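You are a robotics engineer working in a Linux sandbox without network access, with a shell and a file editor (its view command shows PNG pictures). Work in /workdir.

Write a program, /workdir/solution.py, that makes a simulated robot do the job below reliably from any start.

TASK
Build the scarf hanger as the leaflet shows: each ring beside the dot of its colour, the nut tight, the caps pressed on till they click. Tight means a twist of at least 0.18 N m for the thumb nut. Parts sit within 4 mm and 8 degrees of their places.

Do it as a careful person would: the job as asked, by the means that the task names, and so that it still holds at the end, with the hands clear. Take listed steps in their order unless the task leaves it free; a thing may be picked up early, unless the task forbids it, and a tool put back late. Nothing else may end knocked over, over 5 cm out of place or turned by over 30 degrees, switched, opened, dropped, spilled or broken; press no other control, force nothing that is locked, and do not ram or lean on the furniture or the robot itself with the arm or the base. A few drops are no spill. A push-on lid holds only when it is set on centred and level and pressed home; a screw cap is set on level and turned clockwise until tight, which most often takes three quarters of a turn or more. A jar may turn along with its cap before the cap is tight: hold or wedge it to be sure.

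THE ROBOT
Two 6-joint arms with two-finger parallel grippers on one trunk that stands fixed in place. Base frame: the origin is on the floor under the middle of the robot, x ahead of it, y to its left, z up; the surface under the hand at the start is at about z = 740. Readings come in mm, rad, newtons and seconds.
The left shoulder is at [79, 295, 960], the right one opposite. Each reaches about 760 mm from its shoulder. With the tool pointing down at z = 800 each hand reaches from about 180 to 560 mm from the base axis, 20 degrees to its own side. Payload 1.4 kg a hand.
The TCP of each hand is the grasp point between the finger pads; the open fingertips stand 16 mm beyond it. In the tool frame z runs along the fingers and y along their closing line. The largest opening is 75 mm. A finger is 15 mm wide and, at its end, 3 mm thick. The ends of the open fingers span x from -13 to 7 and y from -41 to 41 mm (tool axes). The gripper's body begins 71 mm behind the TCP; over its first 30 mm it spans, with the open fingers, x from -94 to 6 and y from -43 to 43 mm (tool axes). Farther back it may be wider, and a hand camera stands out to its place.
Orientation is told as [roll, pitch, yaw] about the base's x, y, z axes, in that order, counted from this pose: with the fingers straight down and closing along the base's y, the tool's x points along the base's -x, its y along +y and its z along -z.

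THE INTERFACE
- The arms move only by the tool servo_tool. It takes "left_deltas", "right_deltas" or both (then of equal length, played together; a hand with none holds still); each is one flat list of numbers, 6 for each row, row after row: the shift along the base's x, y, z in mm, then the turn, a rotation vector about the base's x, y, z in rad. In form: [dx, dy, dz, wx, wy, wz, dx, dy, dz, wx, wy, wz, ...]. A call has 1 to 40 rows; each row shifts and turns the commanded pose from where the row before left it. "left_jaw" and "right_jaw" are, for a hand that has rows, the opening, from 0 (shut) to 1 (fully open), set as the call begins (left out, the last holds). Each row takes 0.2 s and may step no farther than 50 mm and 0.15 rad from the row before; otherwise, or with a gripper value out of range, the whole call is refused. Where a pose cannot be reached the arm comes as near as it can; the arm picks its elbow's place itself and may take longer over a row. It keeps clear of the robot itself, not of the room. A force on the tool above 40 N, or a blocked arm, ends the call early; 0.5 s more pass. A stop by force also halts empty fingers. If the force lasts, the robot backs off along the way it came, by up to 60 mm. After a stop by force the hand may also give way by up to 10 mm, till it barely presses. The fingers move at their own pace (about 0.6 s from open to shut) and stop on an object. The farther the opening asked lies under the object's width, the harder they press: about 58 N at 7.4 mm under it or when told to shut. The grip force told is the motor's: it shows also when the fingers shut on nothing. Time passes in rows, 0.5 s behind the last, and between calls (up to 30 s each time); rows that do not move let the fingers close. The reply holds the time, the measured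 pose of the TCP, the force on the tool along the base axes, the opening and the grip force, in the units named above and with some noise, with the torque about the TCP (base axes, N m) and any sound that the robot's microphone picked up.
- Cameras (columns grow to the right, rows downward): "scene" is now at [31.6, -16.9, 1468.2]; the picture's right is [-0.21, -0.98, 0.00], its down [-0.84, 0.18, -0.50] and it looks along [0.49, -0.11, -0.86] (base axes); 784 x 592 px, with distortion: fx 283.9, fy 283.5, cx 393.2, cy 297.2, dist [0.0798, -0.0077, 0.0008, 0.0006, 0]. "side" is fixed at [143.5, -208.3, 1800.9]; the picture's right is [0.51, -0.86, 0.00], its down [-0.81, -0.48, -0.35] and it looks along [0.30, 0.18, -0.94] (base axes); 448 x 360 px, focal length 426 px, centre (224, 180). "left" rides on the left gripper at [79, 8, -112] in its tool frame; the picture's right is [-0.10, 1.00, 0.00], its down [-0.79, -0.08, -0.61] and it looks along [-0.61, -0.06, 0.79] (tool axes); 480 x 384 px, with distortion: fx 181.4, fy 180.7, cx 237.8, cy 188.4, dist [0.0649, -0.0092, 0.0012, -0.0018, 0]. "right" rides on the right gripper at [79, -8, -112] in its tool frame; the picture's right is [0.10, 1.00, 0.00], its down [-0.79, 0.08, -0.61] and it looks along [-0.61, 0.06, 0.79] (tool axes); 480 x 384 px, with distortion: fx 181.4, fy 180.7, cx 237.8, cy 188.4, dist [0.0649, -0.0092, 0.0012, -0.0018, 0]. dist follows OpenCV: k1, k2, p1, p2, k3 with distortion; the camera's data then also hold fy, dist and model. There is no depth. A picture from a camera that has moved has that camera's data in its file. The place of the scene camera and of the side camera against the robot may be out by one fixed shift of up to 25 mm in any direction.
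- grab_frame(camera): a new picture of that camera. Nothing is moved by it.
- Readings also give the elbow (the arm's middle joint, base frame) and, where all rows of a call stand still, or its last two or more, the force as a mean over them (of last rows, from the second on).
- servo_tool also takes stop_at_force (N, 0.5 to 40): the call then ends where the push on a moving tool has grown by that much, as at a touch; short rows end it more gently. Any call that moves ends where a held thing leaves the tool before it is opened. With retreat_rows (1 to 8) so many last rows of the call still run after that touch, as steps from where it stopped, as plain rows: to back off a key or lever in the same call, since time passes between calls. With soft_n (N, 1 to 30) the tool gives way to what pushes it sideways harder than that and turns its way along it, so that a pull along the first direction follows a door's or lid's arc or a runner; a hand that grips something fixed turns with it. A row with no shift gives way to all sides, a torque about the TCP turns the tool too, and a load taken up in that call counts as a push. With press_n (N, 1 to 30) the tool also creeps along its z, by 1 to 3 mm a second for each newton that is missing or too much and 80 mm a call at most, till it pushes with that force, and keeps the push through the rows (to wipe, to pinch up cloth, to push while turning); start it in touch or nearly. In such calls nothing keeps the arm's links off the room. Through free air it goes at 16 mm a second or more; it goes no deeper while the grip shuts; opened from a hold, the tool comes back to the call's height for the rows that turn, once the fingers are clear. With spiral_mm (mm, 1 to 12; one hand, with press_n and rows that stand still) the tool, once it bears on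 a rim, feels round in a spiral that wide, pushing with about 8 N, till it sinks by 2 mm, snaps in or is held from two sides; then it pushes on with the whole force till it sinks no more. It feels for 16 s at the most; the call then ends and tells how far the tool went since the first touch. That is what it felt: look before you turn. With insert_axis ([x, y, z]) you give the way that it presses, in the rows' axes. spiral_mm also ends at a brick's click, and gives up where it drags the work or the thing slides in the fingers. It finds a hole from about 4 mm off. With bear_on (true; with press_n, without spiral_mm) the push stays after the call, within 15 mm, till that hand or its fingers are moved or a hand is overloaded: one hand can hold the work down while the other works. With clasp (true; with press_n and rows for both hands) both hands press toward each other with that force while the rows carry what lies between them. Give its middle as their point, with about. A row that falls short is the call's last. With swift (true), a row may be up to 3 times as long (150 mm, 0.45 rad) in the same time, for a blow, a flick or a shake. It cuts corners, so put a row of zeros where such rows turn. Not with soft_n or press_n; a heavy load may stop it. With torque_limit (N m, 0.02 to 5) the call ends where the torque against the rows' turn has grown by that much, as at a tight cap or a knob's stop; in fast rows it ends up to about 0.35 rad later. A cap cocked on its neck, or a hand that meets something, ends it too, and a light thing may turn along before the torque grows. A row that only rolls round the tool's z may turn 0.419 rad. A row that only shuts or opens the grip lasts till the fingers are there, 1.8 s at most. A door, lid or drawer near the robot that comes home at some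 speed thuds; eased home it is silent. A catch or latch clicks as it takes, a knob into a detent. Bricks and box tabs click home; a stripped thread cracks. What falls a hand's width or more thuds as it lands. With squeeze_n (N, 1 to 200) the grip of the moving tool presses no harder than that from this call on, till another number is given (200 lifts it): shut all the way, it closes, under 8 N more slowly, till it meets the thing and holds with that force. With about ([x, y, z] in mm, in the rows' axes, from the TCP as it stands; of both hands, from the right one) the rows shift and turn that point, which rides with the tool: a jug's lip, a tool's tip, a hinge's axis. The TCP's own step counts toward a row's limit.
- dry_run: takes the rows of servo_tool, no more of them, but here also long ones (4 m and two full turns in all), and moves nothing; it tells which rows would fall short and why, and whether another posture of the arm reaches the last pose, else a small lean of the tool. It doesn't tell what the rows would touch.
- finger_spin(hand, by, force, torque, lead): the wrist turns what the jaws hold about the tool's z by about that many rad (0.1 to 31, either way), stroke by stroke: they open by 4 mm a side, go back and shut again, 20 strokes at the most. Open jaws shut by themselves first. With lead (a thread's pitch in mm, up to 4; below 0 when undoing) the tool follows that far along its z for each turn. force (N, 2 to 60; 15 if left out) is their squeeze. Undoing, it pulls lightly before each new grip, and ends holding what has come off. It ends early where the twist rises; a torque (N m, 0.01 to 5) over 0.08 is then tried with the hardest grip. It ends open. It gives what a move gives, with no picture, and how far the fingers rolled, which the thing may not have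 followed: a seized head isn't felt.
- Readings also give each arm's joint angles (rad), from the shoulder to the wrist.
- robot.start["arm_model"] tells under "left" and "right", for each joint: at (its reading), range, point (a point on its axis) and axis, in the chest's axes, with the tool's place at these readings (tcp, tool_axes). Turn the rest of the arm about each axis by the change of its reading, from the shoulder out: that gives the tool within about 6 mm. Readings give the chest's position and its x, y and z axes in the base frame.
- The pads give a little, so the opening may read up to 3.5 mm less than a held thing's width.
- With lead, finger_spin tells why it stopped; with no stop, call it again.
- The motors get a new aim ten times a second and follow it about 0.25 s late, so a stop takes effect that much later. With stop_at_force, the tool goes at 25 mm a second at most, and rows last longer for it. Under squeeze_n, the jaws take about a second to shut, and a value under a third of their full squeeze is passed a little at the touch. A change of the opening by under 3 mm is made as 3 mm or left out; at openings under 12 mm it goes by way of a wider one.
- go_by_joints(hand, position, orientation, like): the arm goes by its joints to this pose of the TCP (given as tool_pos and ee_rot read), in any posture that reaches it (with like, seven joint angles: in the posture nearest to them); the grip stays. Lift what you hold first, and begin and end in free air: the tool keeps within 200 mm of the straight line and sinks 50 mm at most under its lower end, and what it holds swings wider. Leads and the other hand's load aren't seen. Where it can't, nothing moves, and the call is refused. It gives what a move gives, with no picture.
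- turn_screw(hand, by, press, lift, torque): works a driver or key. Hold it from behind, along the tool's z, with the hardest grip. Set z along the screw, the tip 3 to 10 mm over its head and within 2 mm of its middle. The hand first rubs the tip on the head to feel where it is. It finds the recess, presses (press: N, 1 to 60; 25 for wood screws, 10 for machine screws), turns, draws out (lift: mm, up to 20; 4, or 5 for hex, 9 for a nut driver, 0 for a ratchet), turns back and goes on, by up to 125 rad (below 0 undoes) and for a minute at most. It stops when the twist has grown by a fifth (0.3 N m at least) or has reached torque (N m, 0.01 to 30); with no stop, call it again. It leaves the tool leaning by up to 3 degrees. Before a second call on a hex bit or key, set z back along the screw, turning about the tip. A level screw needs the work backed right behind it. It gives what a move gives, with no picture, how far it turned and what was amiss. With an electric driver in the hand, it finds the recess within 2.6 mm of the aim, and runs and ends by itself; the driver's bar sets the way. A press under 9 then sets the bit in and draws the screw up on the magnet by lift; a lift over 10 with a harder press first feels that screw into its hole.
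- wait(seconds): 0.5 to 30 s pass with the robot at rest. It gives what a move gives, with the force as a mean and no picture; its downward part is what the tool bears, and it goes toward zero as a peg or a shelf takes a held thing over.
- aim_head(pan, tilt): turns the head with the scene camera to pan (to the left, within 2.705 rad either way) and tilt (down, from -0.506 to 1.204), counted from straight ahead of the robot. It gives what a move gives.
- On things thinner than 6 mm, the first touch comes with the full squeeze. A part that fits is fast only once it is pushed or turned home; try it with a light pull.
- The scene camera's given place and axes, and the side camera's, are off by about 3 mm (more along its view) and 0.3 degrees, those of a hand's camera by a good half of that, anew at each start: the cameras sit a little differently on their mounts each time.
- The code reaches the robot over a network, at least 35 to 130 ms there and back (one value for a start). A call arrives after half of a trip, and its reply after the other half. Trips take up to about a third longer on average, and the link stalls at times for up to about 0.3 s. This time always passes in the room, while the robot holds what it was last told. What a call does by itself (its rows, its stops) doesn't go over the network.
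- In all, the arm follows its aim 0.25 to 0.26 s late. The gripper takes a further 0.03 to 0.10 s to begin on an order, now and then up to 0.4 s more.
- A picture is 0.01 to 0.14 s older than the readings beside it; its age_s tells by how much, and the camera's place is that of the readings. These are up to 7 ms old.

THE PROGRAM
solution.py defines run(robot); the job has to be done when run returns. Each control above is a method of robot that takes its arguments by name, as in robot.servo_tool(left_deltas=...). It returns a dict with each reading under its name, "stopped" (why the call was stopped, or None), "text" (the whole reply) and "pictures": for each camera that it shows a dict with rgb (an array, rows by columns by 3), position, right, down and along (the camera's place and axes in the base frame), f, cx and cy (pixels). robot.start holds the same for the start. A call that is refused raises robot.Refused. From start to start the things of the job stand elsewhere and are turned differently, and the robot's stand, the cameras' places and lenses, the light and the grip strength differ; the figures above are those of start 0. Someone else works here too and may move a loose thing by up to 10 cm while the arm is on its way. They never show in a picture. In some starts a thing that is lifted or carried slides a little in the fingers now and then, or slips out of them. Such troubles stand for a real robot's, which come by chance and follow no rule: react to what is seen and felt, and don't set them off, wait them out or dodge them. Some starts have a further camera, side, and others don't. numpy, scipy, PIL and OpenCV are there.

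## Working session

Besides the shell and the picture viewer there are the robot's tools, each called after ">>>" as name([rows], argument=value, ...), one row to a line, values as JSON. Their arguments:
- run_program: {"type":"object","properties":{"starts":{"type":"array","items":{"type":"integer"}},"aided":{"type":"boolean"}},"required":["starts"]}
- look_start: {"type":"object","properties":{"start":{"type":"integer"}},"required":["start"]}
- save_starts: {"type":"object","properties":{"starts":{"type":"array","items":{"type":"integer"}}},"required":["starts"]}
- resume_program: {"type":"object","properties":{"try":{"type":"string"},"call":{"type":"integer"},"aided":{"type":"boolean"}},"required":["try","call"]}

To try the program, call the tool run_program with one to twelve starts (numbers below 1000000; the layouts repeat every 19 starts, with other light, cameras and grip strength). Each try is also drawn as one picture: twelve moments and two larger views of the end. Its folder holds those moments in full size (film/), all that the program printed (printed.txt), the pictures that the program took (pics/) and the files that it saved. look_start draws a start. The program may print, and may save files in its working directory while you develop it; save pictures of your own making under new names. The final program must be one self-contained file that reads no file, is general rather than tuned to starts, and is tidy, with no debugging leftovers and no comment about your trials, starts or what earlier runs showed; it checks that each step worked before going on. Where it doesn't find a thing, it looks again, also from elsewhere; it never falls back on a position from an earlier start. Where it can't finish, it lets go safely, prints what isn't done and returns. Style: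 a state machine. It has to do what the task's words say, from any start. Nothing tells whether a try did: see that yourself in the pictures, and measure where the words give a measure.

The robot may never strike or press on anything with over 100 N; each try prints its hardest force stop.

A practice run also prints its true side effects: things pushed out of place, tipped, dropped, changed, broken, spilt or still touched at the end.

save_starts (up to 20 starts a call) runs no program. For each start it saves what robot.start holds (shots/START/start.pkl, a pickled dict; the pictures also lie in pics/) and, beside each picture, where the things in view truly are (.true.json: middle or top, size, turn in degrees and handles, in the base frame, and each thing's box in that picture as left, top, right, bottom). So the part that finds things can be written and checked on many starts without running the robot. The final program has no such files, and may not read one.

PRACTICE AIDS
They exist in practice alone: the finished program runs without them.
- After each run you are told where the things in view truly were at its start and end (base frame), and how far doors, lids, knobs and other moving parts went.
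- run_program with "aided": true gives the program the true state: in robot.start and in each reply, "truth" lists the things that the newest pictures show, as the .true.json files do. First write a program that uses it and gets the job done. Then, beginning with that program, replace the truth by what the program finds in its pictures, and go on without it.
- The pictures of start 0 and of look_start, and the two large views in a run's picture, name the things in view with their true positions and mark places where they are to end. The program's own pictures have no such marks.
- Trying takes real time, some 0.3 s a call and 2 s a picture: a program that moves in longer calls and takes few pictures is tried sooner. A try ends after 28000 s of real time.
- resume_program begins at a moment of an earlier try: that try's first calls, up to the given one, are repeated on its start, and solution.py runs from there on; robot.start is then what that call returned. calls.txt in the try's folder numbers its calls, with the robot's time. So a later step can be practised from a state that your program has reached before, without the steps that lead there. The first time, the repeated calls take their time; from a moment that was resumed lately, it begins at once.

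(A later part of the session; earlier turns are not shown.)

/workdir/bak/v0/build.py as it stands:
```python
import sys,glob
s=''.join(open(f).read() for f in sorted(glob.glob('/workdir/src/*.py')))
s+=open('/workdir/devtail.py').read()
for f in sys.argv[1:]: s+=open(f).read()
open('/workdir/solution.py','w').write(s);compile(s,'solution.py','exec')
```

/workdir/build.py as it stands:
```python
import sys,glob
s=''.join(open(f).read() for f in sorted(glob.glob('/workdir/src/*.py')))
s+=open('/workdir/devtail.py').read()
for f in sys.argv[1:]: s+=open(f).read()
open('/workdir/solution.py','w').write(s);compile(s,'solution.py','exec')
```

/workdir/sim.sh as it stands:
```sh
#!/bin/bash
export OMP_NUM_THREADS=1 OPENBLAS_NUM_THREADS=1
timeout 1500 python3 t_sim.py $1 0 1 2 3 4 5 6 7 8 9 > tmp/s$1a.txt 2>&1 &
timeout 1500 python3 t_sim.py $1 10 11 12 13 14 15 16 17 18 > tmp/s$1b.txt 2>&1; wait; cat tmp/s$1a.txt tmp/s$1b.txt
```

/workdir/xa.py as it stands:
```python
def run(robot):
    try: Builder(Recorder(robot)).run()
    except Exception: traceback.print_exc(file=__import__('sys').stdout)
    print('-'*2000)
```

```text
truly, at the start (base frame, mm): hanger bar middle [542.0, -105.0, 755.0], turned -90.0 degrees; hanger ring middle [621.0, -582.0, 746.0], turned -96.0 degrees; hanger ring middle [718.0, -442.0, 746.0], turned 103.0 degrees; hanger ring middle [478.0, -392.0, 746.0], turned -78.0 degrees; hanger ring middle [572.0, -480.0, 746.0], turned 179.0 degrees; hanger ring middle [594.0, -365.0, 746.0], turned -107.0 degrees; hanger hook middle [604.0, 340.0, 746.0], turned 143.0 degrees; clamp disc middle [446.0, 234.0, 744.0], turned 39.0 degrees; thumb nut middle [611.0, 174.0, 746.0], turned 134.0 degrees; ring cap middle [461.0, 70.0, 747.0], turned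 106.0 degrees; ring cap middle [622.0, 77.0, 747.0], turned 49.0 degrees; ring cap middle [437.0, 132.0, 747.0], turned -70.0 degrees; ring cap middle [534.0, 234.0, 747.0], turned 33.0 degrees; ring cap middle [505.0, 325.0, 747.0], turned -58.0 degrees; red tape gun middle [324.0, 484.0, 769.0], turned 10.0 degrees; perfume roller middle [230.0, -725.0, 774.0], turned -90.0 degrees
truly, at the end (base frame, mm): hanger bar middle [504.0, -172.0, 755.0], turned -89.0 degrees; hanger ring middle [621.0, -582.0, 746.0], turned -96.0 degrees; hanger ring middle [718.0, -442.0, 746.0], turned 103.0 degrees; hanger ring middle [486.0, -440.0, 746.0], turned -33.0 degrees; hanger ring middle [572.0, -480.0, 746.0], turned 179.0 degrees; hanger ring middle [594.0, -365.0, 746.0], turned -107.0 degrees; hanger hook middle [565.0, -171.0, 746.0], turned -89.0 degrees; clamp disc middle [522.0, -173.0, 756.0], turned 30.0 degrees; thumb nut middle [434.0, -76.0, 746.0], turned 126.0 degrees; ring cap middle [461.0, 70.0, 747.0], turned 106.0 degrees; ring cap middle [622.0, 77.0, 747.0], turned 49.0 degrees; ring cap middle [437.0, 132.0, 747.0], turned -70.0 degrees; ring cap middle [534.0, 234.0, 747.0], turned 33.0 degrees; ring cap middle [505.0, 325.0, 747.0], turned -58.0 degrees; red tape gun middle [324.0, 484.0, 769.0], turned 10.0 degrees; perfume roller middle [230.0, -725.0, 774.0], turned -90.0 degrees
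truly, parts that move: brown carton right bottom flap turns from 90 (shut) to 0 (open) degrees: -0 at the start, -0 to -0 on the way, -0 at the end
ight [ 0.   0.   2.2 28. ] 0.00 [425.03 -77.14] [ 510.89 -174.11] True 1.00
== 282 PICK 546s real 506
pick thumb nut n81/0.78 p[426.2  -78.5  744.66] r[0.04 0.05 0.  ] sw-0.09 [ 1.17 -1.36  4.66]
low [-1.99 -2.14] 2.52 1.73
shut 5.25 26.90
grip n40/0.62 p[-310.16 -298.15  741.89] r[   0.06    0.03 -125.76] sw0.08 [1.11 0.17 0.15] 26.90
== 298 MOUNT 571s real 522
== 298 FINISH 571s real 522
Not done: thumb nut, pink ring, orange ring, green ring, blue ring, purple ring, cap, cap, cap, cap, cap.
------------------------------------------------------------------------------------------------------------------------------------------------------------------------------------------------------------------------------------------------------------------------------------------------------------------------------------------------------------------------------------------------------------------------------------------------------------------------------------------------------------------------------------------------------------------------------------------------------------------------------------------------------------------------------------------------------------------------------------------------------------------------------------------------------------------------------------------------------------------------------------------------------------------------------------------------------------------------------------------------------------------------------------------------------------------------------------------------------------------------------------------------------------------------------------------------------------------------------------------------------------------------------------------------------------------------------------------------------------------------------------------------------------------------------------------------------------------------------------------------------------------------------------------------------------------------------------------------------------------------------------------------------------------------------------------------------------------------------------------------------------------------------------------------------------------------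--------------------------------------------------------------------------------------------------------------------------------------------------------------------------------------------------------------------------------------------------------

start 64: the program ran to its end; ended at 2200 s after 903 calls; force stops 0; side effects: none; picture: runs/037_start64/film.png
truly, at the start (base frame, mm): hanger bar middle [344.0, 27.0, 755.0], turned -98.0 degrees; hanger ring middle [560.0, -399.0, 746.0], turned -101.0 degrees; hanger ring middle [581.0, -287.0, 746.0], turned -105.0 degrees; hanger ring middle [355.0, -264.0, 746.0], turned -35.0 degrees; hanger ring middle [377.0, -418.0, 746.0], turned 62.0 degrees; hanger ring middle [457.0, -161.0, 746.0], turned 3.0 degrees; hanger hook middle [536.0, 343.0, 746.0], turned -49.0 degrees; clamp disc middle [487.0, 216.0, 744.0], turned -70.0 degrees; thumb nut middle [473.0, 145.0, 746.0], turned 146.0 degrees; ring cap middle [337.0, 296.0, 747.0], turned 154.0 degrees; ring cap middle [448.0, 279.0, 747.0], turned 71.0 degrees; ring cap middle [293.0, 323.0, 747.0], turned 62.0 degrees; ring cap middle [341.0, 257.0, 747.0], turned 67.0 degrees; ring cap middle [396.0, 399.0, 747.0], turned -127.0 degrees; lip balm middle [240.0, -625.0, 772.0], turned -90.0 degrees; scarf slide middle [275.0, -700.0, 750.0], turned -90.0 degrees
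truly, at the end (base frame, mm): hanger bar middle [373.0, 21.0, 755.0], turned -96.0 degrees; hanger ring middle [560.0, -399.0, 746.0], turned -101.0 degrees; hanger ring middle [581.0, -287.0, 746.0], turned -105.0 degrees; hanger ring middle [355.0, -264.0, 746.0], turned -35.0 degrees; hanger ring middle [377.0, -418.0, 746.0], turned 62.0 degrees; hanger ring middle [457.0, -161.0, 746.0], turned 3.0 degrees; hanger hook middle [432.0, 13.0, 746.0], turned -99.0 degrees; clamp disc middle [391.0, 20.0, 756.0], turned 160.0 degrees; thumb nut middle [390.0, 19.0, 767.0], turned -82.0 degrees; ring cap middle [337.0, 296.0, 747.0], turned 154.0 degrees; ring cap middle [448.0, 279.0, 747.0], turned 71.0 degrees; ring cap middle [293.0, 323.0, 747.0], turned 62.0 degrees; ring cap middle [341.0, 257.0, 747.0], turned 67.0 degrees; ring cap middle [396.0, 399.0, 747.0], turned -127.0 degrees; red tape gun middle [174.0, 584.0, 769.0], turned 10.0 degrees; lip balm middle [240.0, -625.0, 772.0], turned -90.0 degrees
2.81   6.46  26.17  -2.6   -0.01] 0.02 0.00 [ 335.32 -173.73    3.39    1.47    0.7 ]
take [ 2.46 -1.14  2.3 ] [ 0.07  0.84 -1.9 ] 25.40
stroke [392.31   6.5   26.35  -2.6   -0.01] 0.03 0.00 [ 335.32 -173.73    3.39    1.47    0.7 ]
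EXC 
Trying to turn the nut tight: the nut does not come down tight.
== 900 RECOVER 2182s real 2364
== 900 SURVEY 2182s real 2364
== 903 FINISH 2200s real 2374
Not done: thumb nut, pink ring, orange ring, green ring, blue ring, purple ring, cap, cap, cap, cap, cap.
--------------------------------------------------------------------------------------------------------------------------------------------------------------------------------------------------------------------------------------------------------------------------------------------------------------------------------------------------------------------------------------------------------------------------------------------------------------------------------------------------------------------------------------------------------------------------------------------------------------------------------------------------------------------------------------------------------------------------------------------------------------------------------------------------------------------------------------------------------------------------------------------------------------------------------------------------------------------------------------------------------------------------------------------------------------------------------------------------------------------------------------------------------------------------------------------------------------------------------------------------------------------------------------------------------------------------------------------------------------------------------------------------------------------------------------------------------------------------------------------------------------------------------------------------------------------------------------------------------------------------------------------------------------------------------------------------------------------------------------------------------------------------------------------------------------------------------------------------------------------------------------------------------------------------------------------------------------------------------------------------------------------------------------------------------------------------------

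start 65: the program ran to its end; ended at 558 s after 278 calls; force stops 0; side effects: none; picture: runs/037_start65/film.png
truly, at the start (base frame, mm): hanger bar middle [449.0, 6.0, 755.0], turned 94.0 degrees; hanger ring middle [525.0, -459.0, 746.0], turned -126.0 degrees; hanger ring middle [620.0, -332.0, 746.0], turned -174.0 degrees; hanger ring middle [398.0, -277.0, 746.0], turned -94.0 degrees; hanger ring middle [400.0, -434.0, 746.0], turned -149.0 degrees; hanger ring middle [507.0, -290.0, 746.0], turned -80.0 degrees; hanger hook middle [570.0, 365.0, 746.0], turned 129.0 degrees; clamp disc middle [539.0, -9.0, 744.0], turned 20.0 degrees; thumb nut middle [483.0, 251.0, 746.0], turned -88.0 degrees; ring cap middle [443.0, 236.0, 747.0], turned -10.0 degrees; ring cap middle [332.0, 219.0, 747.0], turned 14.0 degrees; ring cap middle [359.0, 366.0, 747.0], turned -162.0 degrees; ring cap middle [480.0, 336.0, 747.0], turned -101.0 degrees; ring cap middle [447.0, 415.0, 747.0], turned -175.0 degrees; lip balm middle [290.0, -625.0, 772.0], turned -90.0 degrees; rolled undercap middle [210.0, -625.0, 775.0], turned -90.0 degrees
truly, at the end (base frame, mm): hanger bar middle [408.0, 7.0, 755.0], turned 91.0 degrees; hanger ring middle [525.0, -459.0, 746.0], turned -126.0 degrees; hanger ring middle [620.0, -332.0, 746.0], turned -174.0 degrees; hanger ring middle [398.0, -277.0, 746.0], turned -94.0 degrees; hanger ring middle [400.0, -434.0, 746.0], turned -149.0 degrees; hanger ring middle [507.0, -290.0, 746.0], turned -80.0 degrees; hanger hook middle [348.0, 5.0, 746.0], turned 92.0 degrees; clamp disc middle [391.0, 6.0, 756.0], turned -13.0 degrees; thumb nut middle [481.0, 250.0, 746.0], turned -89.0 degrees; ring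 cap middle [443.0, 236.0, 747.0], turned -10.0 degrees; ring cap middle [332.0, 219.0, 747.0], turned 14.0 degrees; ring cap middle [359.0, 366.0, 747.0], turned -162.0 degrees; ring cap middle [480.0, 336.0, 747.0], turned -101.0 degrees; ring cap middle [447.0, 415.0, 747.0], turned -175.0 degrees; red tape gun middle [224.0, 584.0, 769.0], turned 10.0 degrees; rolled undercap middle [210.0, -625.0, 775.0], turned -90.0 degrees
nut left [ 0.    0.   -1.57 28.  ] 0.00 [488.78 248.56] [396.15   4.17] True 1.00
== 255 PICK 516s real 496
pick thumb nut n80/0.77 p[487.84 249.59 739.3 ] r[0.04 0.05 0.  ] sw0.04 [-0.94  1.03 -0.7 ]
low [-2.38 -0.06] 1.75 0.18
shut 2.43 26.80
grip n47/0.71 p[-251.74  483.82  740.25] r[ 0.03  0.01 90.25] sw-0.10 [0.41 0.24 0.04] 26.80
== 269 MOUNT 538s real 512
== 269 FINISH 538s real 512
Not done: thumb nut, pink ring, orange ring, green ring, blue ring, purple ring, cap, cap, cap, cap, cap.
--------------------------------------------------------------------------------------------------------------------------------------------------------------------------------------------------------------------------------------------------------------------------------------------------------------------------------------------------------------------------------------------------------------------------------------------------------------------------------------------------------------------------------------------------------------------------------------------------------------------------------------------------------------------------------------------------------------------------------------------------------------------------------------------------------------------------------------------------------------------------------------------------------------------------------------------------------------------------------------------------------------------------------------------------------------------------------------------------------------------------------------------------------------------------------------------------------------------------------------------------------------------------------------------------------------------------------------------------------------------------------------------------------------------------------------------------------------------------------------------------------------------------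------------------------------------------------------------------------------------------------------------------------------------------------------------------------------------------------------------------------------------------------------------------------------------------------------------------------------------------------------------------------------------------------------------------------------------------------------------------------------------------------------------------------------------------------------
```

```bash
cd /workdir; grep -h "heard" runs/03[1-7]_*/printed.txt | sed 's/TEXT [0-9]*//' | sort | uniq -c; grep -h DROPPED runs/037*/printed.txt | cut -c1-100; grep -h "Trying" runs/037*/printed.txt | sort | uniq -c; cp -r src bak/src_038; python3 build.py xa.py; (./sim.sh 1 2>&1 | tail -22 | cut -c1-150)
```

```text
    176    heard: snap
      1    heard: thud
DROPPED thumb nut [181.03 -24.05   0.  ] [([472.0, 99.0, 757.0], 0)]
DROPPED thumb nut [-27.82  23.2    0.  ] [([324.0, 31.0, 759.0], 15)]
DROPPED thumb nut [ 12.44 -18.46   0.  ] [([439.0, -114.0, 761.0], 35)]
DROPPED clamp disc [119.77 -27.39   0.  ] [([477.0, -290.0, 755.0], 0)]
DROPPED thumb nut [ 1.29 11.06  0.  ] [([340.0, 12.0, 761.0], 161)]
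DROPPED clamp disc [ 36.62 -10.32   0.  ] [([420.0, 45.0, 755.0], 0)]
DROPPED clamp disc [-186.87   -8.7     0.  ] [([371.0, 179.0, 755.0], 0)]
DROPPED clamp disc [16.81 -9.54  0.  ] [([420.0, 27.0, 755.0], 0)]
DROPPED clamp disc [-65.31  -4.33   0.  ] [([429.0, 5.0, 755.0], 0)]
DROPPED clamp disc [-141.19   16.59    0.  ] [([396.0, 141.0, 744.0], 180)]
      1 Trying to look for a missing part with the hands' cameras: the thumb nut is nowhere to be seen.
     10 Trying to put the part on its pin: dropped.
      1 Trying to put the part on its pin: the thumb nut does not go on its pin.
      2 Trying to put the part on its pin: the thumb nut has slid in the fingers.
      1 Trying to take a part: a finger has landed on something beside the clamp disc.
      2 Trying to take a part: the clamp disc is not where it was.
      2 Trying to take a part: the fingers did not close on the clamp disc.
      4 Trying to take a part: the fingers did not close on the thumb nut.
      1 Trying to take a part: the hook is not where it was.
      4 Trying to take a part: the thumb nut is not where it was.
      3 Trying to turn the nut tight: the nut does not come down tight.
1/0 [-20,35,-1]0 hr8L16 dr32L0 tr40L0(l 3.8 40) pL8 ol24L0 gL0 bL0 pL0 cr0L0 cr0L0 cR16 cR0 cR0 | hops 19 worst 16 31s
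1/1 cr0r0 [-70,0,0]0 gl0 hR8 dr32R0 tR0(r 3.9 40) pL0 oL0 gl0L0 bL0 pl0R0 cR0 cR0 cR0 cR0 cR0 | hops 19 worst 8 16s
1/2 cr0 tr0 hr0R0 dr40L0 tR0(r 3.8 40) pl0R0 ol32R0 gR8 bl0R8 pL8 cR0 cR0 cR0 cR0 cR0 | hops 20 worst 8 20s
1/3 [-30,0,23]0 hR0 dr24L0 tR0(l 1.7 40) [-30,0,2]0 pl24R0 ol32R0 gl0L8 bL8 pL0 cR0 cR0 cR0 cr0L0 cr0L0 | hops 19 worst 8 27s
1/4 hR0 dr32L0 tR0(l 3.8 40) [50,0,5]0 pL0 ol0L0 gL0 bl-30L0 pL16 cR0 cR0 cR0 cR0 cR0 | hops 16 worst 16 22s
1/5 [10,35,19]0 hr24L8 dr32L0 tr0L0(l 3.8 40) pl0L0 ol40L0 gL0 bL0 pL8 cr0L0 cr0L0 cr0L0 cR0 cR0 | hops 21 worst 8 33s
1/6 gl0 [-40,70,0]0 hr8l24L16 dr8l24L0 tr24L0(l 3.7 40) [20,0,1]0 pl40L0 pl0 ol47tL0 gL0 bL0 pL0 cr0L0 cr0L0 cr0L8 cL16 cr32L0 | hops 26 worst 16 65s
1/7 [30,0,-3]0 hr0R16 dr24L0 tr24L0(l 3.8 40) pl0L0 ol32R0 gL0 bL0 pl16R0 cr0L8 cR0 cR0 cR0 cR0 | hops 20 worst 16 23s
1/8 dl32 [-20,0,2]0 hR16 dL0 tR0(l 3.8 40) pl0R0 ol24R8 gL8 bL8 pL16 cR0 cR0 cR0 cr0L0 cr0L0 | hops 18 worst 16 17s
1/9 cr0 gl0 [-60,0,-3]0 hr0L16 dr32L0 tR0(l 3.8 40) pL8 ol32R0 gL0 bL0 pL0 cr8L0 cr8L0 cR0 cR0 cR0 | hops 20 worst 16 30s
1/10 [-20,0,9]0 hr0R24 dR0 tr47L0(r 3.8 40) gl0 [10,35,1]0 pl0L0 ol16R16 gl24R24 bl0L24 pl0L24 cr0L0 cR0 cR0 cR0 cR0 | hops 22 worst 24 58s
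1/11 hr24L16 dr0L0 tr24L0(l 3.8 40) [10,35,10]0 pl16L0 ol32L0 gL0 bL0 pL8 cr0L0 cr0L0 cr0L0 cR16 cR0 | hops 21 worst 16 35s
1/12 [0,-35,-10]0 hR8 dr40L0 tr24L0(l 3.8 40) [-40,34,-3]0 pl32R16 ol40L0 gL8 bL8 pL0 cR0 cr0L0 cr0L0 cr0L0 cr0L0 | hops 21 worst 16 47s
1/13 cr0r0 [0,-70,-3]0 hR8 dr32R0 tR0(r 3.8 40) pl40L0 ol32L0 gL8 bl0R0 pl8R0 cR16 cR0 cR0 cR0 cR0 | hops 20 worst 16 36s
1/14 cr0 [-20,-35,0]0 hr0R8 dR0 tR0(r 3.8 40) pL0 ol24L0 gL0 bL0 pl32R0 cr16L0 cR0 cR0 cR0 cR0 | hops 18 worst 8 20s
1/15 cr0 pl0 [80,70,1]0 hr16R0 dr47L0 tR0(l 3.8 40) pl0R8 oL16 gL8 bL16 pL16 cR0 cR0 cR16 cr0L0 cr0L0 | hops 20 worst 16 26s
1/16 [-30,0,0]0 hr16L8 dr24L0 tR0(l 3.8 40) pL0 ol32L0 gL0 bL0 pL0 cl24L0 cr0L0 cR0 cR0 cR0 | hops 18 worst 8 22s
1/17 cr0 dr0 [30,0,2]0 hR0 dR0 tl24L0(l 3.8 40) pl16R0 ol24R0 gL0 bL0 pl0L0 cR0 cR0 cR16 cr0L0 cr24L0 | hops 21 worst 16 23s
1/18 [-20,35,13]0 hr0L0 dr40L0 tr0L0(l 3.8 40) pl47L8 ol32L8 gL8 bL8 pl0L16 cR16 cr0L0 cr0L0 cr0L0 cr0L0 | hops 23 worst 16 44s
```

>>> run_program(starts=[144,145,146,147,148,149,150,151,152,153,155,158])

```text
start 144: the program ran to its end; ended at 1612 s after 896 calls; force stops 0; side effects: none; picture: runs/038_start144/film.png
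truly, at the start (base frame, mm): hanger bar middle [462.0, -103.0, 755.0], turned -86.0 degrees; hanger ring middle [536.0, -505.0, 746.0], turned -29.0 degrees; hanger ring middle [659.0, -427.0, 746.0], turned 3.0 degrees; hanger ring middle [426.0, -400.0, 746.0], turned 169.0 degrees; hanger ring middle [415.0, -514.0, 746.0], turned 99.0 degrees; hanger ring middle [555.0, -378.0, 746.0], turned -77.0 degrees; hanger hook middle [643.0, 276.0, 746.0], turned -179.0 degrees; clamp disc middle [570.0, 315.0, 744.0], turned 54.0 degrees; thumb nut middle [548.0, 66.0, 746.0], turned -14.0 degrees; ring cap middle [473.0, 177.0, 747.0], turned 88.0 degrees; ring cap middle [521.0, 158.0, 747.0], turned -148.0 degrees; ring cap middle [459.0, 128.0, 747.0], turned -175.0 degrees; ring cap middle [502.0, 253.0, 747.0], turned -118.0 degrees; ring cap middle [403.0, 307.0, 747.0], turned -164.0 degrees; red tape gun middle [274.0, 484.0, 769.0], turned 10.0 degrees; brown carton right wall middle [240.0, 710.0, 744.0], turned to 2.0 degrees (shut 90.0, open 0.0)
truly, at the end (base frame, mm): hanger bar middle [462.0, -96.0, 756.0], turned -89.0 degrees; hanger ring middle [402.0, 59.0, 746.0], turned -90.0 degrees; hanger ring middle [403.0, -19.0, 746.0], turned -90.0 degrees; hanger ring middle [405.0, -97.0, 746.0], turned -88.0 degrees; hanger ring middle [406.0, -174.0, 746.0], turned -91.0 degrees; hanger ring middle [408.0, -254.0, 746.0], turned -88.0 degrees; hanger hook middle [522.0, -95.0, 746.0], turned -89.0 degrees; clamp disc middle [479.0, -96.0, 756.0], turned 7.0 degrees; thumb nut middle [480.0, -95.0, 766.0], turned -46.0 degrees; ring cap middle [437.0, -96.0, 758.0], turned 82.0 degrees; ring cap middle [435.0, -18.0, 758.0], turned -153.0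 degrees; ring cap middle [440.0, -252.0, 758.0], turned -178.0 degrees; ring cap middle [434.0, 60.0, 758.0], turned -123.0 degrees; ring cap middle [438.0, -174.0, 758.0], turned -168.0 degrees; red tape gun middle [274.0, 484.0, 769.0], turned 10.0 degrees; rolled undercap middle [260.0, -725.0, 775.0], turned -90.0 degrees
truly, parts that move: brown carton right wall turns from 90 (shut) to 0 (open) degrees: 2 at the start, 2 to 2 on the way, 2 at the end
[  0.68   0.41 -66.05] sw-0.10 [-0.03  0.01 -0.  ] 15.60
slid [ 0.83  0.03 -0.24] [ 0.   -0.02 -0.  ]
sight [-0.26 -0.98  1.76] [ 0.67  0.37 -0.  ]
SUNK 0 6.34 [-0.26 -0.98] 2.89 [0. 0.]
DEPTH 6.34 [-0.26 -0.98] 2.89
  press 13.47 3.98 6.50
  press 13.21 7.30 11.20
  TEXT 891 heard: snap
  press 12.27 8.85 15.30
== 894 SURVEY 1604s real 1557
survey n125/0.96 p[450.92 -93.88 739.09] r[  0.1   -0.04 -88.62] sw-0.06 []
== 896 PLAN 1612s real 1563
== 896 FINISH 1612s real 1563
The hanger is built.
------------------------------------------------------------------------------------------------------------------------------------------------------------------------------------------------------------------------------------------------------------------------------------------------------------------------------------------------------------------------------------------------------------------------------------------------------------------------------------------------------------------------------------------------------------------------------------------------------------------------------------------------------------------------------------------------------------------------------------------------------------------------------------------------------------------------------------------------------------------------------------------------------------------------------------------------------------------------------------------------------------------------------------------------------------------------------------------------------------------------------------------------------------------------------------------------------------------------------------------------------------------------------------------------------------------------------------------------------------------------------------------------------------------------------------------------------------------------------------------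--------------------------------------------------------------------------------------------------------------------------------------------------------------------------------------------------------------------------------------------------------------------------------------------------------------------------------------------------------------------------------------------------------------------------------------------------------------------------------------------------------------------------------------------------------------------------------------

start 145: the program ran to its end; ended at 1823 s after 944 calls; force stops 0; side effects: none; picture: runs/038_start145/film.png
truly, at the start (base frame, mm): hanger bar middle [482.0, -119.0, 755.0], turned 68.0 degrees; hanger ring middle [602.0, -517.0, 746.0], turned -74.0 degrees; hanger ring middle [679.0, -399.0, 746.0], turned -134.0 degrees; hanger ring middle [425.0, -388.0, 746.0], turned -58.0 degrees; hanger ring middle [485.0, -508.0, 746.0], turned 128.0 degrees; hanger ring middle [540.0, -391.0, 746.0], turned -70.0 degrees; hanger hook middle [545.0, 252.0, 746.0], turned 50.0 degrees; clamp disc middle [689.0, 201.0, 744.0], turned -164.0 degrees; thumb nut middle [582.0, 158.0, 746.0], turned -151.0 degrees; ring cap middle [424.0, 151.0, 747.0], turned 150.0 degrees; ring cap middle [476.0, 149.0, 747.0], turned -72.0 degrees; ring cap middle [447.0, 108.0, 747.0], turned 113.0 degrees; ring cap middle [519.0, 146.0, 747.0], turned -108.0 degrees; ring cap middle [395.0, 231.0, 747.0], turned -33.0 degrees; red tape gun middle [274.0, 484.0, 769.0], turned 10.0 degrees; brown carton right top flap middle [325.0, 710.0, 744.0], turned to -0.0 degrees (shut 90.0, open 0.0)
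truly, at the end (base frame, mm): hanger bar middle [451.0, -117.0, 756.0], turned 84.0 degrees; hanger ring middle [490.0, -278.0, 746.0], turned 83.0 degrees; hanger ring middle [499.0, -200.0, 746.0], turned 84.0 degrees; hanger ring middle [507.0, -123.0, 746.0], turned 84.0 degrees; hanger ring middle [516.0, -45.0, 746.0], turned 85.0 degrees; hanger ring middle [524.0, 33.0, 746.0], turned 85.0 degrees; hanger hook middle [391.0, -111.0, 746.0], turned 84.0 degrees; clamp disc middle [433.0, -115.0, 756.0], turned 178.0 degrees; thumb nut middle [434.0, -115.0, 766.0], turned 180.0 degrees; ring cap middle [485.0, -42.0, 758.0], turned 150.0 degrees; ring cap middle [468.0, -197.0, 758.0], turned -72.0 degrees; ring cap middle [494.0, 35.0, 758.0], turned 112.0 degrees; ring cap middle [460.0, -275.0, 758.0], turned -106.0 degrees; ring cap middle [477.0, -120.0, 758.0], turned -34.0 degrees; red tape gun middle [274.0, 484.0, 769.0], turned 10.0 degrees; perfume roller middle [180.0, -725.0, 774.0], turned -90.0 degrees
truly, parts that move: brown carton right top flap turns from 90 (shut) to 0 (open) degrees: -0 at the start, -0 to -0 on the way, -0 at the end; brown carton right wall turns from 90 (shut) to 0 (open) degrees: 2 at the start, 2 to 2 on the way, 2 at the end
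]
sight [ 0.23 -0.29  4.59] [-0.34  0.08  0.  ]
SUNK 0 3.51 [ 0.23 -0.29] 0.59 [0. 0.]
DEPTH 3.51 [ 0.23 -0.29] 0.59
  press 11.90 3.22 6.30
  press 11.59 3.44 11.00
  press 11.28 5.40 15.70
  press 10.96 6.67 20.40
  press 10.55 8.24 25.00
  press 10.24 9.11 29.70
  TEXT 939 heard: snap
  press 8.94 10.48 33.40
== 942 SURVEY 1814s real 1730
survey n105/0.98 p[ 460.98 -123.67  740.05] r[-0.15 -0.12 83.87] sw-0.03 []
== 944 PLAN 1823s real 1736
== 944 FINISH 1823s real 1736
The hanger is built.
-----------------------------------------------------------------------------------------------------------------------------------------------------------------------------------------------------------------------------------------------------------------------------------------------------------------------------------------------------------------------------------------------------------------------------------------------------------------------------------------------------------------------------------------------------------------------------------------------------------------------------------------------------------------------------------------------------------------------------------------------------------------------------------------------------------------------------------------------------------------------------------------------------------------------------------------------------------------------------------------------------------------------------------------------------------------------------------------------------------------------------------------------------------------------------------------------------------------------------------------------------------------------------------------------------------------------------------------------------------------------------------------------------------------------------------------------------------------------------------------------------------------------------------------------------------------------------------------------------------------------------------------------------------------------------------------------------------------------------------------------------------------------------------------------------------------------------------------------------------------------------------------------------------------------------------------------------------------------------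---------------------------------------------------------------------------------------------------

start 146: the program ran to its end; ended at 1817 s after 979 calls; force stops 0; side effects: none; picture: runs/038_start146/film.png
truly, at the start (base frame, mm): hanger bar middle [452.0, -1.0, 755.0], turned -94.0 degrees; hanger ring middle [660.0, -363.0, 746.0], turned 95.0 degrees; hanger ring middle [676.0, -270.0, 746.0], turned -98.0 degrees; hanger ring middle [404.0, -306.0, 746.0], turned 3.0 degrees; hanger ring middle [476.0, -417.0, 746.0], turned 168.0 degrees; hanger ring middle [551.0, -280.0, 746.0], turned -29.0 degrees; hanger hook middle [494.0, 373.0, 746.0], turned -133.0 degrees; clamp disc middle [632.0, 248.0, 744.0], turned 172.0 degrees; thumb nut middle [537.0, 192.0, 746.0], turned -93.0 degrees; ring cap middle [372.0, 140.0, 747.0], turned 131.0 degrees; ring cap middle [482.0, 257.0, 747.0], turned 80.0 degrees; ring cap middle [386.0, 268.0, 747.0], turned 62.0 degrees; ring cap middle [531.0, 146.0, 747.0], turned -133.0 degrees; ring cap middle [407.0, 384.0, 747.0], turned 121.0 degrees; red tape gun middle [274.0, 584.0, 769.0], turned 10.0 degrees; lip balm middle [340.0, -625.0, 772.0], turned -90.0 degrees
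truly, at the end (base frame, mm): hanger bar middle [478.0, -70.0, 756.0], turned -94.0 degrees; hanger ring middle [432.0, 90.0, 746.0], turned -94.0 degrees; hanger ring middle [426.0, 12.0, 746.0], turned -92.0 degrees; hanger ring middle [421.0, -65.0, 746.0], turned -94.0 degrees; hanger ring middle [416.0, -144.0, 746.0], turned -94.0 degrees; hanger ring middle [411.0, -221.0, 746.0], turned -94.0 degrees; hanger hook middle [538.0, -73.0, 746.0], turned -93.0 degrees; clamp disc middle [495.0, -71.0, 756.0], turned 175.0 degrees; thumb nut middle [496.0, -71.0, 766.0], turned -118.0 degrees; ring cap middle [458.0, 10.0, 758.0], turned 133.0 degrees; ring cap middle [448.0, -146.0, 758.0], turned 83.0 degrees; ring cap middle [453.0, -68.0, 758.0], turned 62.0 degrees; ring cap middle [463.0, 88.0, 758.0], turned -130.0 degrees; ring cap middle [442.0, -224.0, 758.0], turned 124.0 degrees; perfume roller middle [180.0, -625.0, 774.0], turned -90.0 degrees; rolled undercap middle [260.0, -625.0, 775.0], turned -90.0 degrees
truly, parts that move: brown carton right wall turns from 90 (shut) to 0 (open) degrees: 2 at the start, 2 to 2 on the way, 2 at the end
 sw0.01 [0.04 0.01 0.  ] 15.40
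slid [-0.06 -0.01 -0.01] [-0.    0.63  0.  ]
sight [-0.45 -0.3   1.88] [ 0.1  -0.13  0.  ]
SUNK 0 6.22 [-0.45 -0.3 ] 0.64 [0. 0.]
DEPTH 6.22 [-0.45 -0.3 ] 0.64
  press 14.36 4.00 6.20
  press 13.96 6.83 10.90
  press 13.76 7.94 15.80
  TEXT 974 heard: snap
  press 12.50 10.66 19.60
== 977 SURVEY 1809s real 1752
survey n117/0.93 p[486.8  -69.21 738.91] r[  0.09  -0.01 -93.48] sw-0.03 []
== 979 PLAN 1817s real 1758
== 979 FINISH 1817s real 1758
The hanger is built.
------------------------------------------------------------------------------------------------------------------------------------------------------------------------------------------------------------------------------------------------------------------------------------------------------------------------------------------------------------------------------------------------------------------------------------------------------------------------------------------------------------------------------------------------------------------------------------------------------------------------------------------------------------------------------------------------------------------------------------------------------------------------------------------------------------------------------------------------------------------------------------------------------------------------------------------------------------------------------------------------------------------------------------------------------------------------------------------------------------------------------------------------------------------------------------------------------------------------------------------------------------------------------------------------------------------------------------------------------------------------------------------------------------------------------------------------------------------------------------------------------------------------------------------------------------------------------------------------------------------------------------------------------------------------------------------------------------------------------------------------------------------------------------------------------------------------------------------------------------------------------------------------------------------------------------------------------------------------------------------------------------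--------------------------------------------------------------------

start 147: the program ran to its end; ended at 1524 s after 889 calls; force stops 0; side effects: none; picture: runs/038_start147/film.png
truly, at the start (base frame, mm): hanger bar middle [440.0, -3.0, 755.0], turned -90.0 degrees; hanger ring middle [484.0, -406.0, 746.0], turned 9.0 degrees; hanger ring middle [609.0, -337.0, 746.0], turned -119.0 degrees; hanger ring middle [396.0, -277.0, 746.0], turned 19.0 degrees; hanger ring middle [369.0, -402.0, 746.0], turned -150.0 degrees; hanger ring middle [497.0, -303.0, 746.0], turned -86.0 degrees; hanger hook middle [603.0, 378.0, 746.0], turned 63.0 degrees; clamp disc middle [455.0, 393.0, 744.0], turned -165.0 degrees; thumb nut middle [540.0, 289.0, 746.0], turned 11.0 degrees; ring cap middle [359.0, 172.0, 747.0], turned 24.0 degrees; ring cap middle [567.0, 238.0, 747.0], turned -81.0 degrees; ring cap middle [343.0, 338.0, 747.0], turned 68.0 degrees; ring cap middle [468.0, 260.0, 747.0], turned 81.0 degrees; ring cap middle [349.0, 425.0, 747.0], turned -90.0 degrees; lip balm middle [290.0, -625.0, 772.0], turned -90.0 degrees; rolled undercap middle [210.0, -625.0, 775.0], turned -90.0 degrees
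truly, at the end (base frame, mm): hanger bar middle [420.0, -3.0, 756.0], turned -96.0 degrees; hanger ring middle [380.0, 159.0, 746.0], turned -97.0 degrees; hanger ring middle [371.0, 81.0, 746.0], turned -97.0 degrees; hanger ring middle [363.0, 3.0, 746.0], turned -96.0 degrees; hanger ring middle [355.0, -73.0, 746.0], turned -98.0 degrees; hanger ring middle [348.0, -152.0, 746.0], turned -96.0 degrees; hanger hook middle [481.0, -8.0, 746.0], turned -94.0 degrees; clamp disc middle [438.0, -4.0, 756.0], turned -160.0 degrees; thumb nut middle [437.0, -5.0, 766.0], turned -12.0 degrees; ring cap middle [402.0, 77.0, 758.0], turned 24.0 degrees; ring cap middle [379.0, -156.0, 758.0], turned -152.0 degrees; ring cap middle [387.0, -78.0, 758.0], turned 68.0 degrees; ring cap middle [410.0, 155.0, 758.0], turned 81.0 degrees; ring cap middle [395.0, -1.0, 758.0], turned -90.0 degrees; rolled undercap middle [210.0, -625.0, 775.0], turned -90.0 degrees; red tape gun middle [224.0, 584.0, 769.0], turned 10.0 degrees
[-0.02 -0.01  0.  ] 15.60
slid [-0.02  0.2  -0.01] [ 0.01  2.3  -0.03]
sight [-1.61  0.01  3.18] [ 1.24  1.76 -0.02]
SUNK 3 4.92 [-1.61  0.01] 0.68 [-1.78 -0.69]
DEPTH 4.92 [-1.61  0.01] 0.68
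  press 15.86 3.61 5.10
  press 15.35 6.61 9.60
  press 15.05 9.31 14.30
  TEXT 884 heard: snap
  press 13.88 12.26 18.10
== 887 SURVEY 1517s real 1577
survey n147/0.95 p[434.69   2.31 738.82] r[  0.14   0.02 -95.65] sw-0.01 []
== 889 PLAN 1524s real 1583
== 889 FINISH 1524s real 1583
The hanger is built.
--------------------------------------------------------------------------------------------------------------------------------------------------------------------------------------------------------------------------------------------------------------------------------------------------------------------------------------------------------------------------------------------------------------------------------------------------------------------------------------------------------------------------------------------------------------------------------------------------------------------------------------------------------------------------------------------------------------------------------------------------------------------------------------------------------------------------------------------------------------------------------------------------------------------------------------------------------------------------------------------------------------------------------------------------------------------------------------------------------------------------------------------------------------------------------------------------------------------------------------------------------------------------------------------------------------------------------------------------------------------------------------------------------------------------------------------------------------------------------------------------------------------------------------------------------------------------------------------------------------------------------------------------------------------------------------------------------------------------------------------------------------------------------------------------------------------------------------------------------------------------------------------------------------------------------------------------------------------------------------------------------------------------------------------------------------------------------

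start 148: the program ran to its end; ended at 1620 s after 854 calls; force stops 0; side effects: none; picture: runs/038_start148/film.png
truly, at the start (base frame, mm): hanger bar middle [352.0, 31.0, 755.0], turned 92.0 degrees; hanger ring middle [470.0, -335.0, 746.0], turned -84.0 degrees; hanger ring middle [581.0, -372.0, 746.0], turned -43.0 degrees; hanger ring middle [355.0, -267.0, 746.0], turned -131.0 degrees; hanger ring middle [427.0, -429.0, 746.0], turned -65.0 degrees; hanger ring middle [490.0, -197.0, 746.0], turned 175.0 degrees; hanger hook middle [580.0, 346.0, 746.0], turned 19.0 degrees; clamp disc middle [672.0, 301.0, 744.0], turned 20.0 degrees; thumb nut middle [522.0, 202.0, 746.0], turned -70.0 degrees; ring cap middle [427.0, 205.0, 747.0], turned 121.0 degrees; ring cap middle [380.0, 282.0, 747.0], turned -56.0 degrees; ring cap middle [426.0, 254.0, 747.0], turned 137.0 degrees; ring cap middle [369.0, 339.0, 747.0], turned 28.0 degrees; ring cap middle [472.0, 311.0, 747.0], turned -179.0 degrees; lip balm middle [290.0, -625.0, 772.0], turned -90.0 degrees; rolled undercap middle [210.0, -625.0, 775.0], turned -90.0 degrees
truly, at the end (base frame, mm): hanger bar middle [406.0, -37.0, 756.0], turned 83.0 degrees; hanger ring middle [445.0, -198.0, 746.0], turned 83.0 degrees; hanger ring middle [454.0, -121.0, 746.0], turned 82.0 degrees; hanger ring middle [463.0, -43.0, 746.0], turned 84.0 degrees; hanger ring middle [472.0, 34.0, 746.0], turned 83.0 degrees; hanger ring middle [481.0, 111.0, 746.0], turned 83.0 degrees; hanger hook middle [346.0, -29.0, 746.0], turned 83.0 degrees; clamp disc middle [388.0, -34.0, 756.0], turned -27.0 degrees; thumb nut middle [389.0, -35.0, 766.0], turned -112.0 degrees; ring cap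 middle [422.0, -117.0, 758.0], turned 122.0 degrees; ring cap middle [441.0, 38.0, 758.0], turned -56.0 degrees; ring cap middle [450.0, 115.0, 758.0], turned 136.0 degrees; ring cap middle [413.0, -195.0, 758.0], turned 27.0 degrees; ring cap middle [432.0, -40.0, 758.0], turned 147.0 degrees; red tape gun middle [224.0, 584.0, 769.0], turned 10.0 degrees; rolled undercap middle [210.0, -625.0, 775.0], turned -90.0 degrees
truly, parts that move: brown carton right wall turns from 90 (shut) to 0 (open) degrees: 2 at the start, 2 to 2 on the way, 2 at the end
.04 -0.01] 15.80
slid [ 0.39  0.2  -0.01] [ 0.    0.85 -0.  ]
sight [0.06 0.19 3.84] [ 0.55 -0.55  0.  ]
SUNK 0 4.26 [0.06 0.19] 1.09 [0. 0.]
DEPTH 4.26 [0.06 0.19] 1.09
  press 13.91 4.26 7.50
  press 13.41 4.84 12.00
  press 13.12 6.69 16.70
  press 12.84 8.05 21.40
  TEXT 849 heard: snap
  press 11.82 8.84 25.40
== 852 SURVEY 1611s real 1525
survey n108/0.98 p[403.29 -39.18 739.57] r[-0.11 -0.2  83.1 ] sw-0.04 []
== 854 PLAN 1619s real 1530
== 854 FINISH 1619s real 1530
The hanger is built.
--------------------------------------------------------------------------------------------------------------------------------------------------------------------------------------------------------------------------------------------------------------------------------------------------------------------------------------------------------------------------------------------------------------------------------------------------------------------------------------------------------------------------------------------------------------------------------------------------------------------------------------------------------------------------------------------------------------------------------------------------------------------------------------------------------------------------------------------------------------------------------------------------------------------------------------------------------------------------------------------------------------------------------------------------------------------------------------------------------------------------------------------------------------------------------------------------------------------------------------------------------------------------------------------------------------------------------------------------------------------------------------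------------------------------------------------------------------------------------------------------------------------------------------------------------------------------------------------------------------------------------------------------------------------------------------------------------------------------------------------------------------------------------------------------------------------------------------------------------------------------------------------------------------------------------------------------------------------------------------------------------------------------------------------------------------------------------------

start 149: the program ran to its end; ended at 1447 s after 785 calls; force stops 0; side effects: none; picture: runs/038_start149/film.png
truly, at the start (base frame, mm): hanger bar middle [450.0, -55.0, 755.0], turned -90.0 degrees; hanger ring middle [563.0, -456.0, 746.0], turned 179.0 degrees; hanger ring middle [643.0, -336.0, 746.0], turned -84.0 degrees; hanger ring middle [362.0, -335.0, 746.0], turned 161.0 degrees; hanger ring middle [422.0, -451.0, 746.0], turned 138.0 degrees; hanger ring middle [478.0, -339.0, 746.0], turned -114.0 degrees; hanger hook middle [577.0, 336.0, 746.0], turned -122.0 degrees; clamp disc middle [530.0, 68.0, 744.0], turned -137.0 degrees; thumb nut middle [542.0, 236.0, 746.0], turned 171.0 degrees; ring cap middle [415.0, 217.0, 747.0], turned 134.0 degrees; ring cap middle [420.0, 256.0, 747.0], turned -3.0 degrees; ring cap middle [334.0, 186.0, 747.0], turned 128.0 degrees; ring cap middle [481.0, 221.0, 747.0], turned 120.0 degrees; ring cap middle [405.0, 335.0, 747.0], turned -7.0 degrees; lip balm middle [290.0, -675.0, 772.0], turned -90.0 degrees; rolled undercap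 middle [210.0, -675.0, 775.0], turned -90.0 degrees
truly, at the end (base frame, mm): hanger bar middle [418.0, -56.0, 756.0], turned -97.0 degrees; hanger ring middle [381.0, 108.0, 746.0], turned -99.0 degrees; hanger ring middle [371.0, 30.0, 746.0], turned -99.0 degrees; hanger ring middle [361.0, -47.0, 746.0], turned -99.0 degrees; hanger ring middle [351.0, -125.0, 746.0], turned -99.0 degrees; hanger ring middle [342.0, -202.0, 746.0], turned -100.0 degrees; hanger hook middle [478.0, -62.0, 746.0], turned -96.0 degrees; clamp disc middle [435.0, -58.0, 756.0], turned -169.0 degrees; thumb nut middle [435.0, -58.0, 766.0], turned -99.0 degrees; ring cap middle [373.0, -207.0, 758.0], turned 133.0 degrees; ring cap middle [383.0, -130.0, 758.0], turned -6.0 degrees; ring cap middle [402.0, 25.0, 758.0], turned 129.0 degrees; ring cap middle [412.0, 102.0, 758.0], turned 119.0 degrees; ring cap middle [392.0, -53.0, 758.0], turned -9.0 degrees; red tape gun middle [224.0, 534.0, 769.0], turned 10.0 degrees; rolled undercap middle [210.0, -675.0, 775.0], turned -90.0 degrees
truly, parts that move: brown carton right wall turns from 90 (shut) to 0 (open) degrees: 2 at the start, 2 to 2 on the way, 2 at the end
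sw-0.00 [0.01 0.03 0.  ] 15.80
slid [ 0.03 -0.2  -0.01] [-0.    0.75 -0.  ]
sight [-0.53 -0.4   3.03] [-0.03  0.62  0.  ]
SUNK 0 5.07 [-0.53 -0.4 ] 0.83 [0. 0.]
DEPTH 5.07 [-0.53 -0.4 ] 0.83
  press 15.81 4.56 6.10
  press 15.51 6.33 10.80
  press 15.31 9.32 15.60
  TEXT 780 heard: snap
  press 14.20 11.71 19.50
== 783 SURVEY 1440s real 1399
survey n132/0.94 p[431.31 -43.24 738.97] r[  0.07  -0.06 -97.22] sw-0.04 []
== 785 PLAN 1447s real 1404
== 785 FINISH 1447s real 1404
The hanger is built.
-----------------------------------------------------------------------------------------------------------------------------------------------------------------------------------------------------------------------------------------------------------------------------------------------------------------------------------------------------------------------------------------------------------------------------------------------------------------------------------------------------------------------------------------------------------------------------------------------------------------------------------------------------------------------------------------------------------------------------------------------------------------------------------------------------------------------------------------------------------------------------------------------------------------------------------------------------------------------------------------------------------------------------------------------------------------------------------------------------------------------------------------------------------------------------------------------------------------------------------------------------------------------------------------------------------------------------------------------------------------------------------------------------------------------------------------------------------------------------------------------------------------------------------------------------------------------------------------------------------------------------------------------------------------------------------------------------------------------------------------------------------------------------------------------------------------------------------------------------------------------------------------------------------------------------------------------------------------------------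---------------------------------------------------------------------------------------------------

start 150: the program ran to its end; ended at 1848 s after 990 calls; force stops 0; side effects: none; picture: runs/038_start150/film.png
truly, at the start (base frame, mm): hanger bar middle [367.0, -36.0, 755.0], turned 94.0 degrees; hanger ring middle [513.0, -426.0, 746.0], turned -145.0 degrees; hanger ring middle [618.0, -324.0, 746.0], turned -10.0 degrees; hanger ring middle [381.0, -312.0, 746.0], turned -98.0 degrees; hanger ring middle [394.0, -472.0, 746.0], turned 118.0 degrees; hanger ring middle [508.0, -319.0, 746.0], turned -90.0 degrees; hanger hook middle [573.0, 297.0, 746.0], turned -18.0 degrees; clamp disc middle [457.0, 68.0, 744.0], turned 86.0 degrees; thumb nut middle [515.0, 4.0, 746.0], turned 49.0 degrees; ring cap middle [452.0, 183.0, 747.0], turned 102.0 degrees; ring cap middle [452.0, 128.0, 747.0], turned -35.0 degrees; ring cap middle [489.0, 347.0, 747.0], turned -100.0 degrees; ring cap middle [530.0, 179.0, 747.0], turned -80.0 degrees; ring cap middle [425.0, 250.0, 747.0], turned -175.0 degrees; lip balm middle [290.0, -675.0, 772.0], turned -90.0 degrees; rolled undercap middle [210.0, -675.0, 775.0], turned -90.0 degrees
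truly, at the end (base frame, mm): hanger bar middle [410.0, -46.0, 756.0], turned 79.0 degrees; hanger ring middle [435.0, -211.0, 746.0], turned 79.0 degrees; hanger ring middle [450.0, -134.0, 746.0], turned 78.0 degrees; hanger ring middle [466.0, -57.0, 746.0], turned 79.0 degrees; hanger ring middle [481.0, 19.0, 746.0], turned 78.0 degrees; hanger ring middle [496.0, 95.0, 746.0], turned 78.0 degrees; hanger hook middle [351.0, -34.0, 746.0], turned 79.0 degrees; clamp disc middle [393.0, -42.0, 756.0], turned 68.0 degrees; thumb nut middle [393.0, -43.0, 766.0], turned 18.0 degrees; ring cap middle [450.0, 25.0, 758.0], turned 104.0 degrees; ring cap middle [404.0, -204.0, 758.0], turned -41.0 degrees; ring cap middle [435.0, -51.0, 758.0], turned -155.0 degrees; ring cap middle [466.0, 102.0, 758.0], turned -86.0 degrees; ring cap middle [420.0, -128.0, 758.0], turned -180.0 degrees; red tape gun middle [224.0, 534.0, 769.0], turned 10.0 degrees; rolled undercap middle [210.0, -675.0, 775.0], turned -90.0 degrees
truly, parts that move: brown carton right wall turns from 90 (shut) to 0 (open) degrees: 2 at the start, 2 to 2 on the way, 2 at the end
 ] 15.80
slid [ 0.25  0.13 -0.  ] [ 0.    0.88 -0.  ]
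sight [ 0.16 -0.13  1.91] [ 0.79 -1.06  0.01]
SUNK 0 6.19 [ 0.16 -0.13] 0.59 [0. 0.]
DEPTH 6.19 [ 0.16 -0.13] 0.59
  press 13.18 3.33 7.20
  press 12.67 5.14 11.70
  press 12.27 6.99 16.30
  press 11.86 8.13 20.90
  TEXT 984 heard: snap
  press 10.77 10.14 24.80
== 987 SURVEY 1838s real 1775
survey n107/0.88 p[402.23 -53.37 739.61] r[-0.09 -0.14 78.39] sw-0.03 []
== 990 PLAN 1848s real 1782
== 990 FINISH 1848s real 1782
The hanger is built.
-----------------------------------------------------------------------------------------------------------------------------------------------------------------------------------------------------------------------------------------------------------------------------------------------------------------------------------------------------------------------------------------------------------------------------------------------------------------------------------------------------------------------------------------------------------------------------------------------------------------------------------------------------------------------------------------------------------------------------------------------------------------------------------------------------------------------------------------------------------------------------------------------------------------------------------------------------------------------------------------------------------------------------------------------------------------------------------------------------------------------------------------------------------------------------------------------------------------------------------------------------------------------------------------------------------------------------------------------------------------------------------------------------------------------------------------------------------------------------------------------------------------------------------------------------------------------------------------------------------------------------------------------------------------------------------------------------------------------------------------------------------------------------------------------------------------------------------------------------------------------------------------------------------------------------------------------------------------------------------------------------------------------------------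---------------------------------------------

start 151: the program ran to its end; ended at 1812 s after 931 calls; force stops 0; side effects: none; picture: runs/038_start151/film.png
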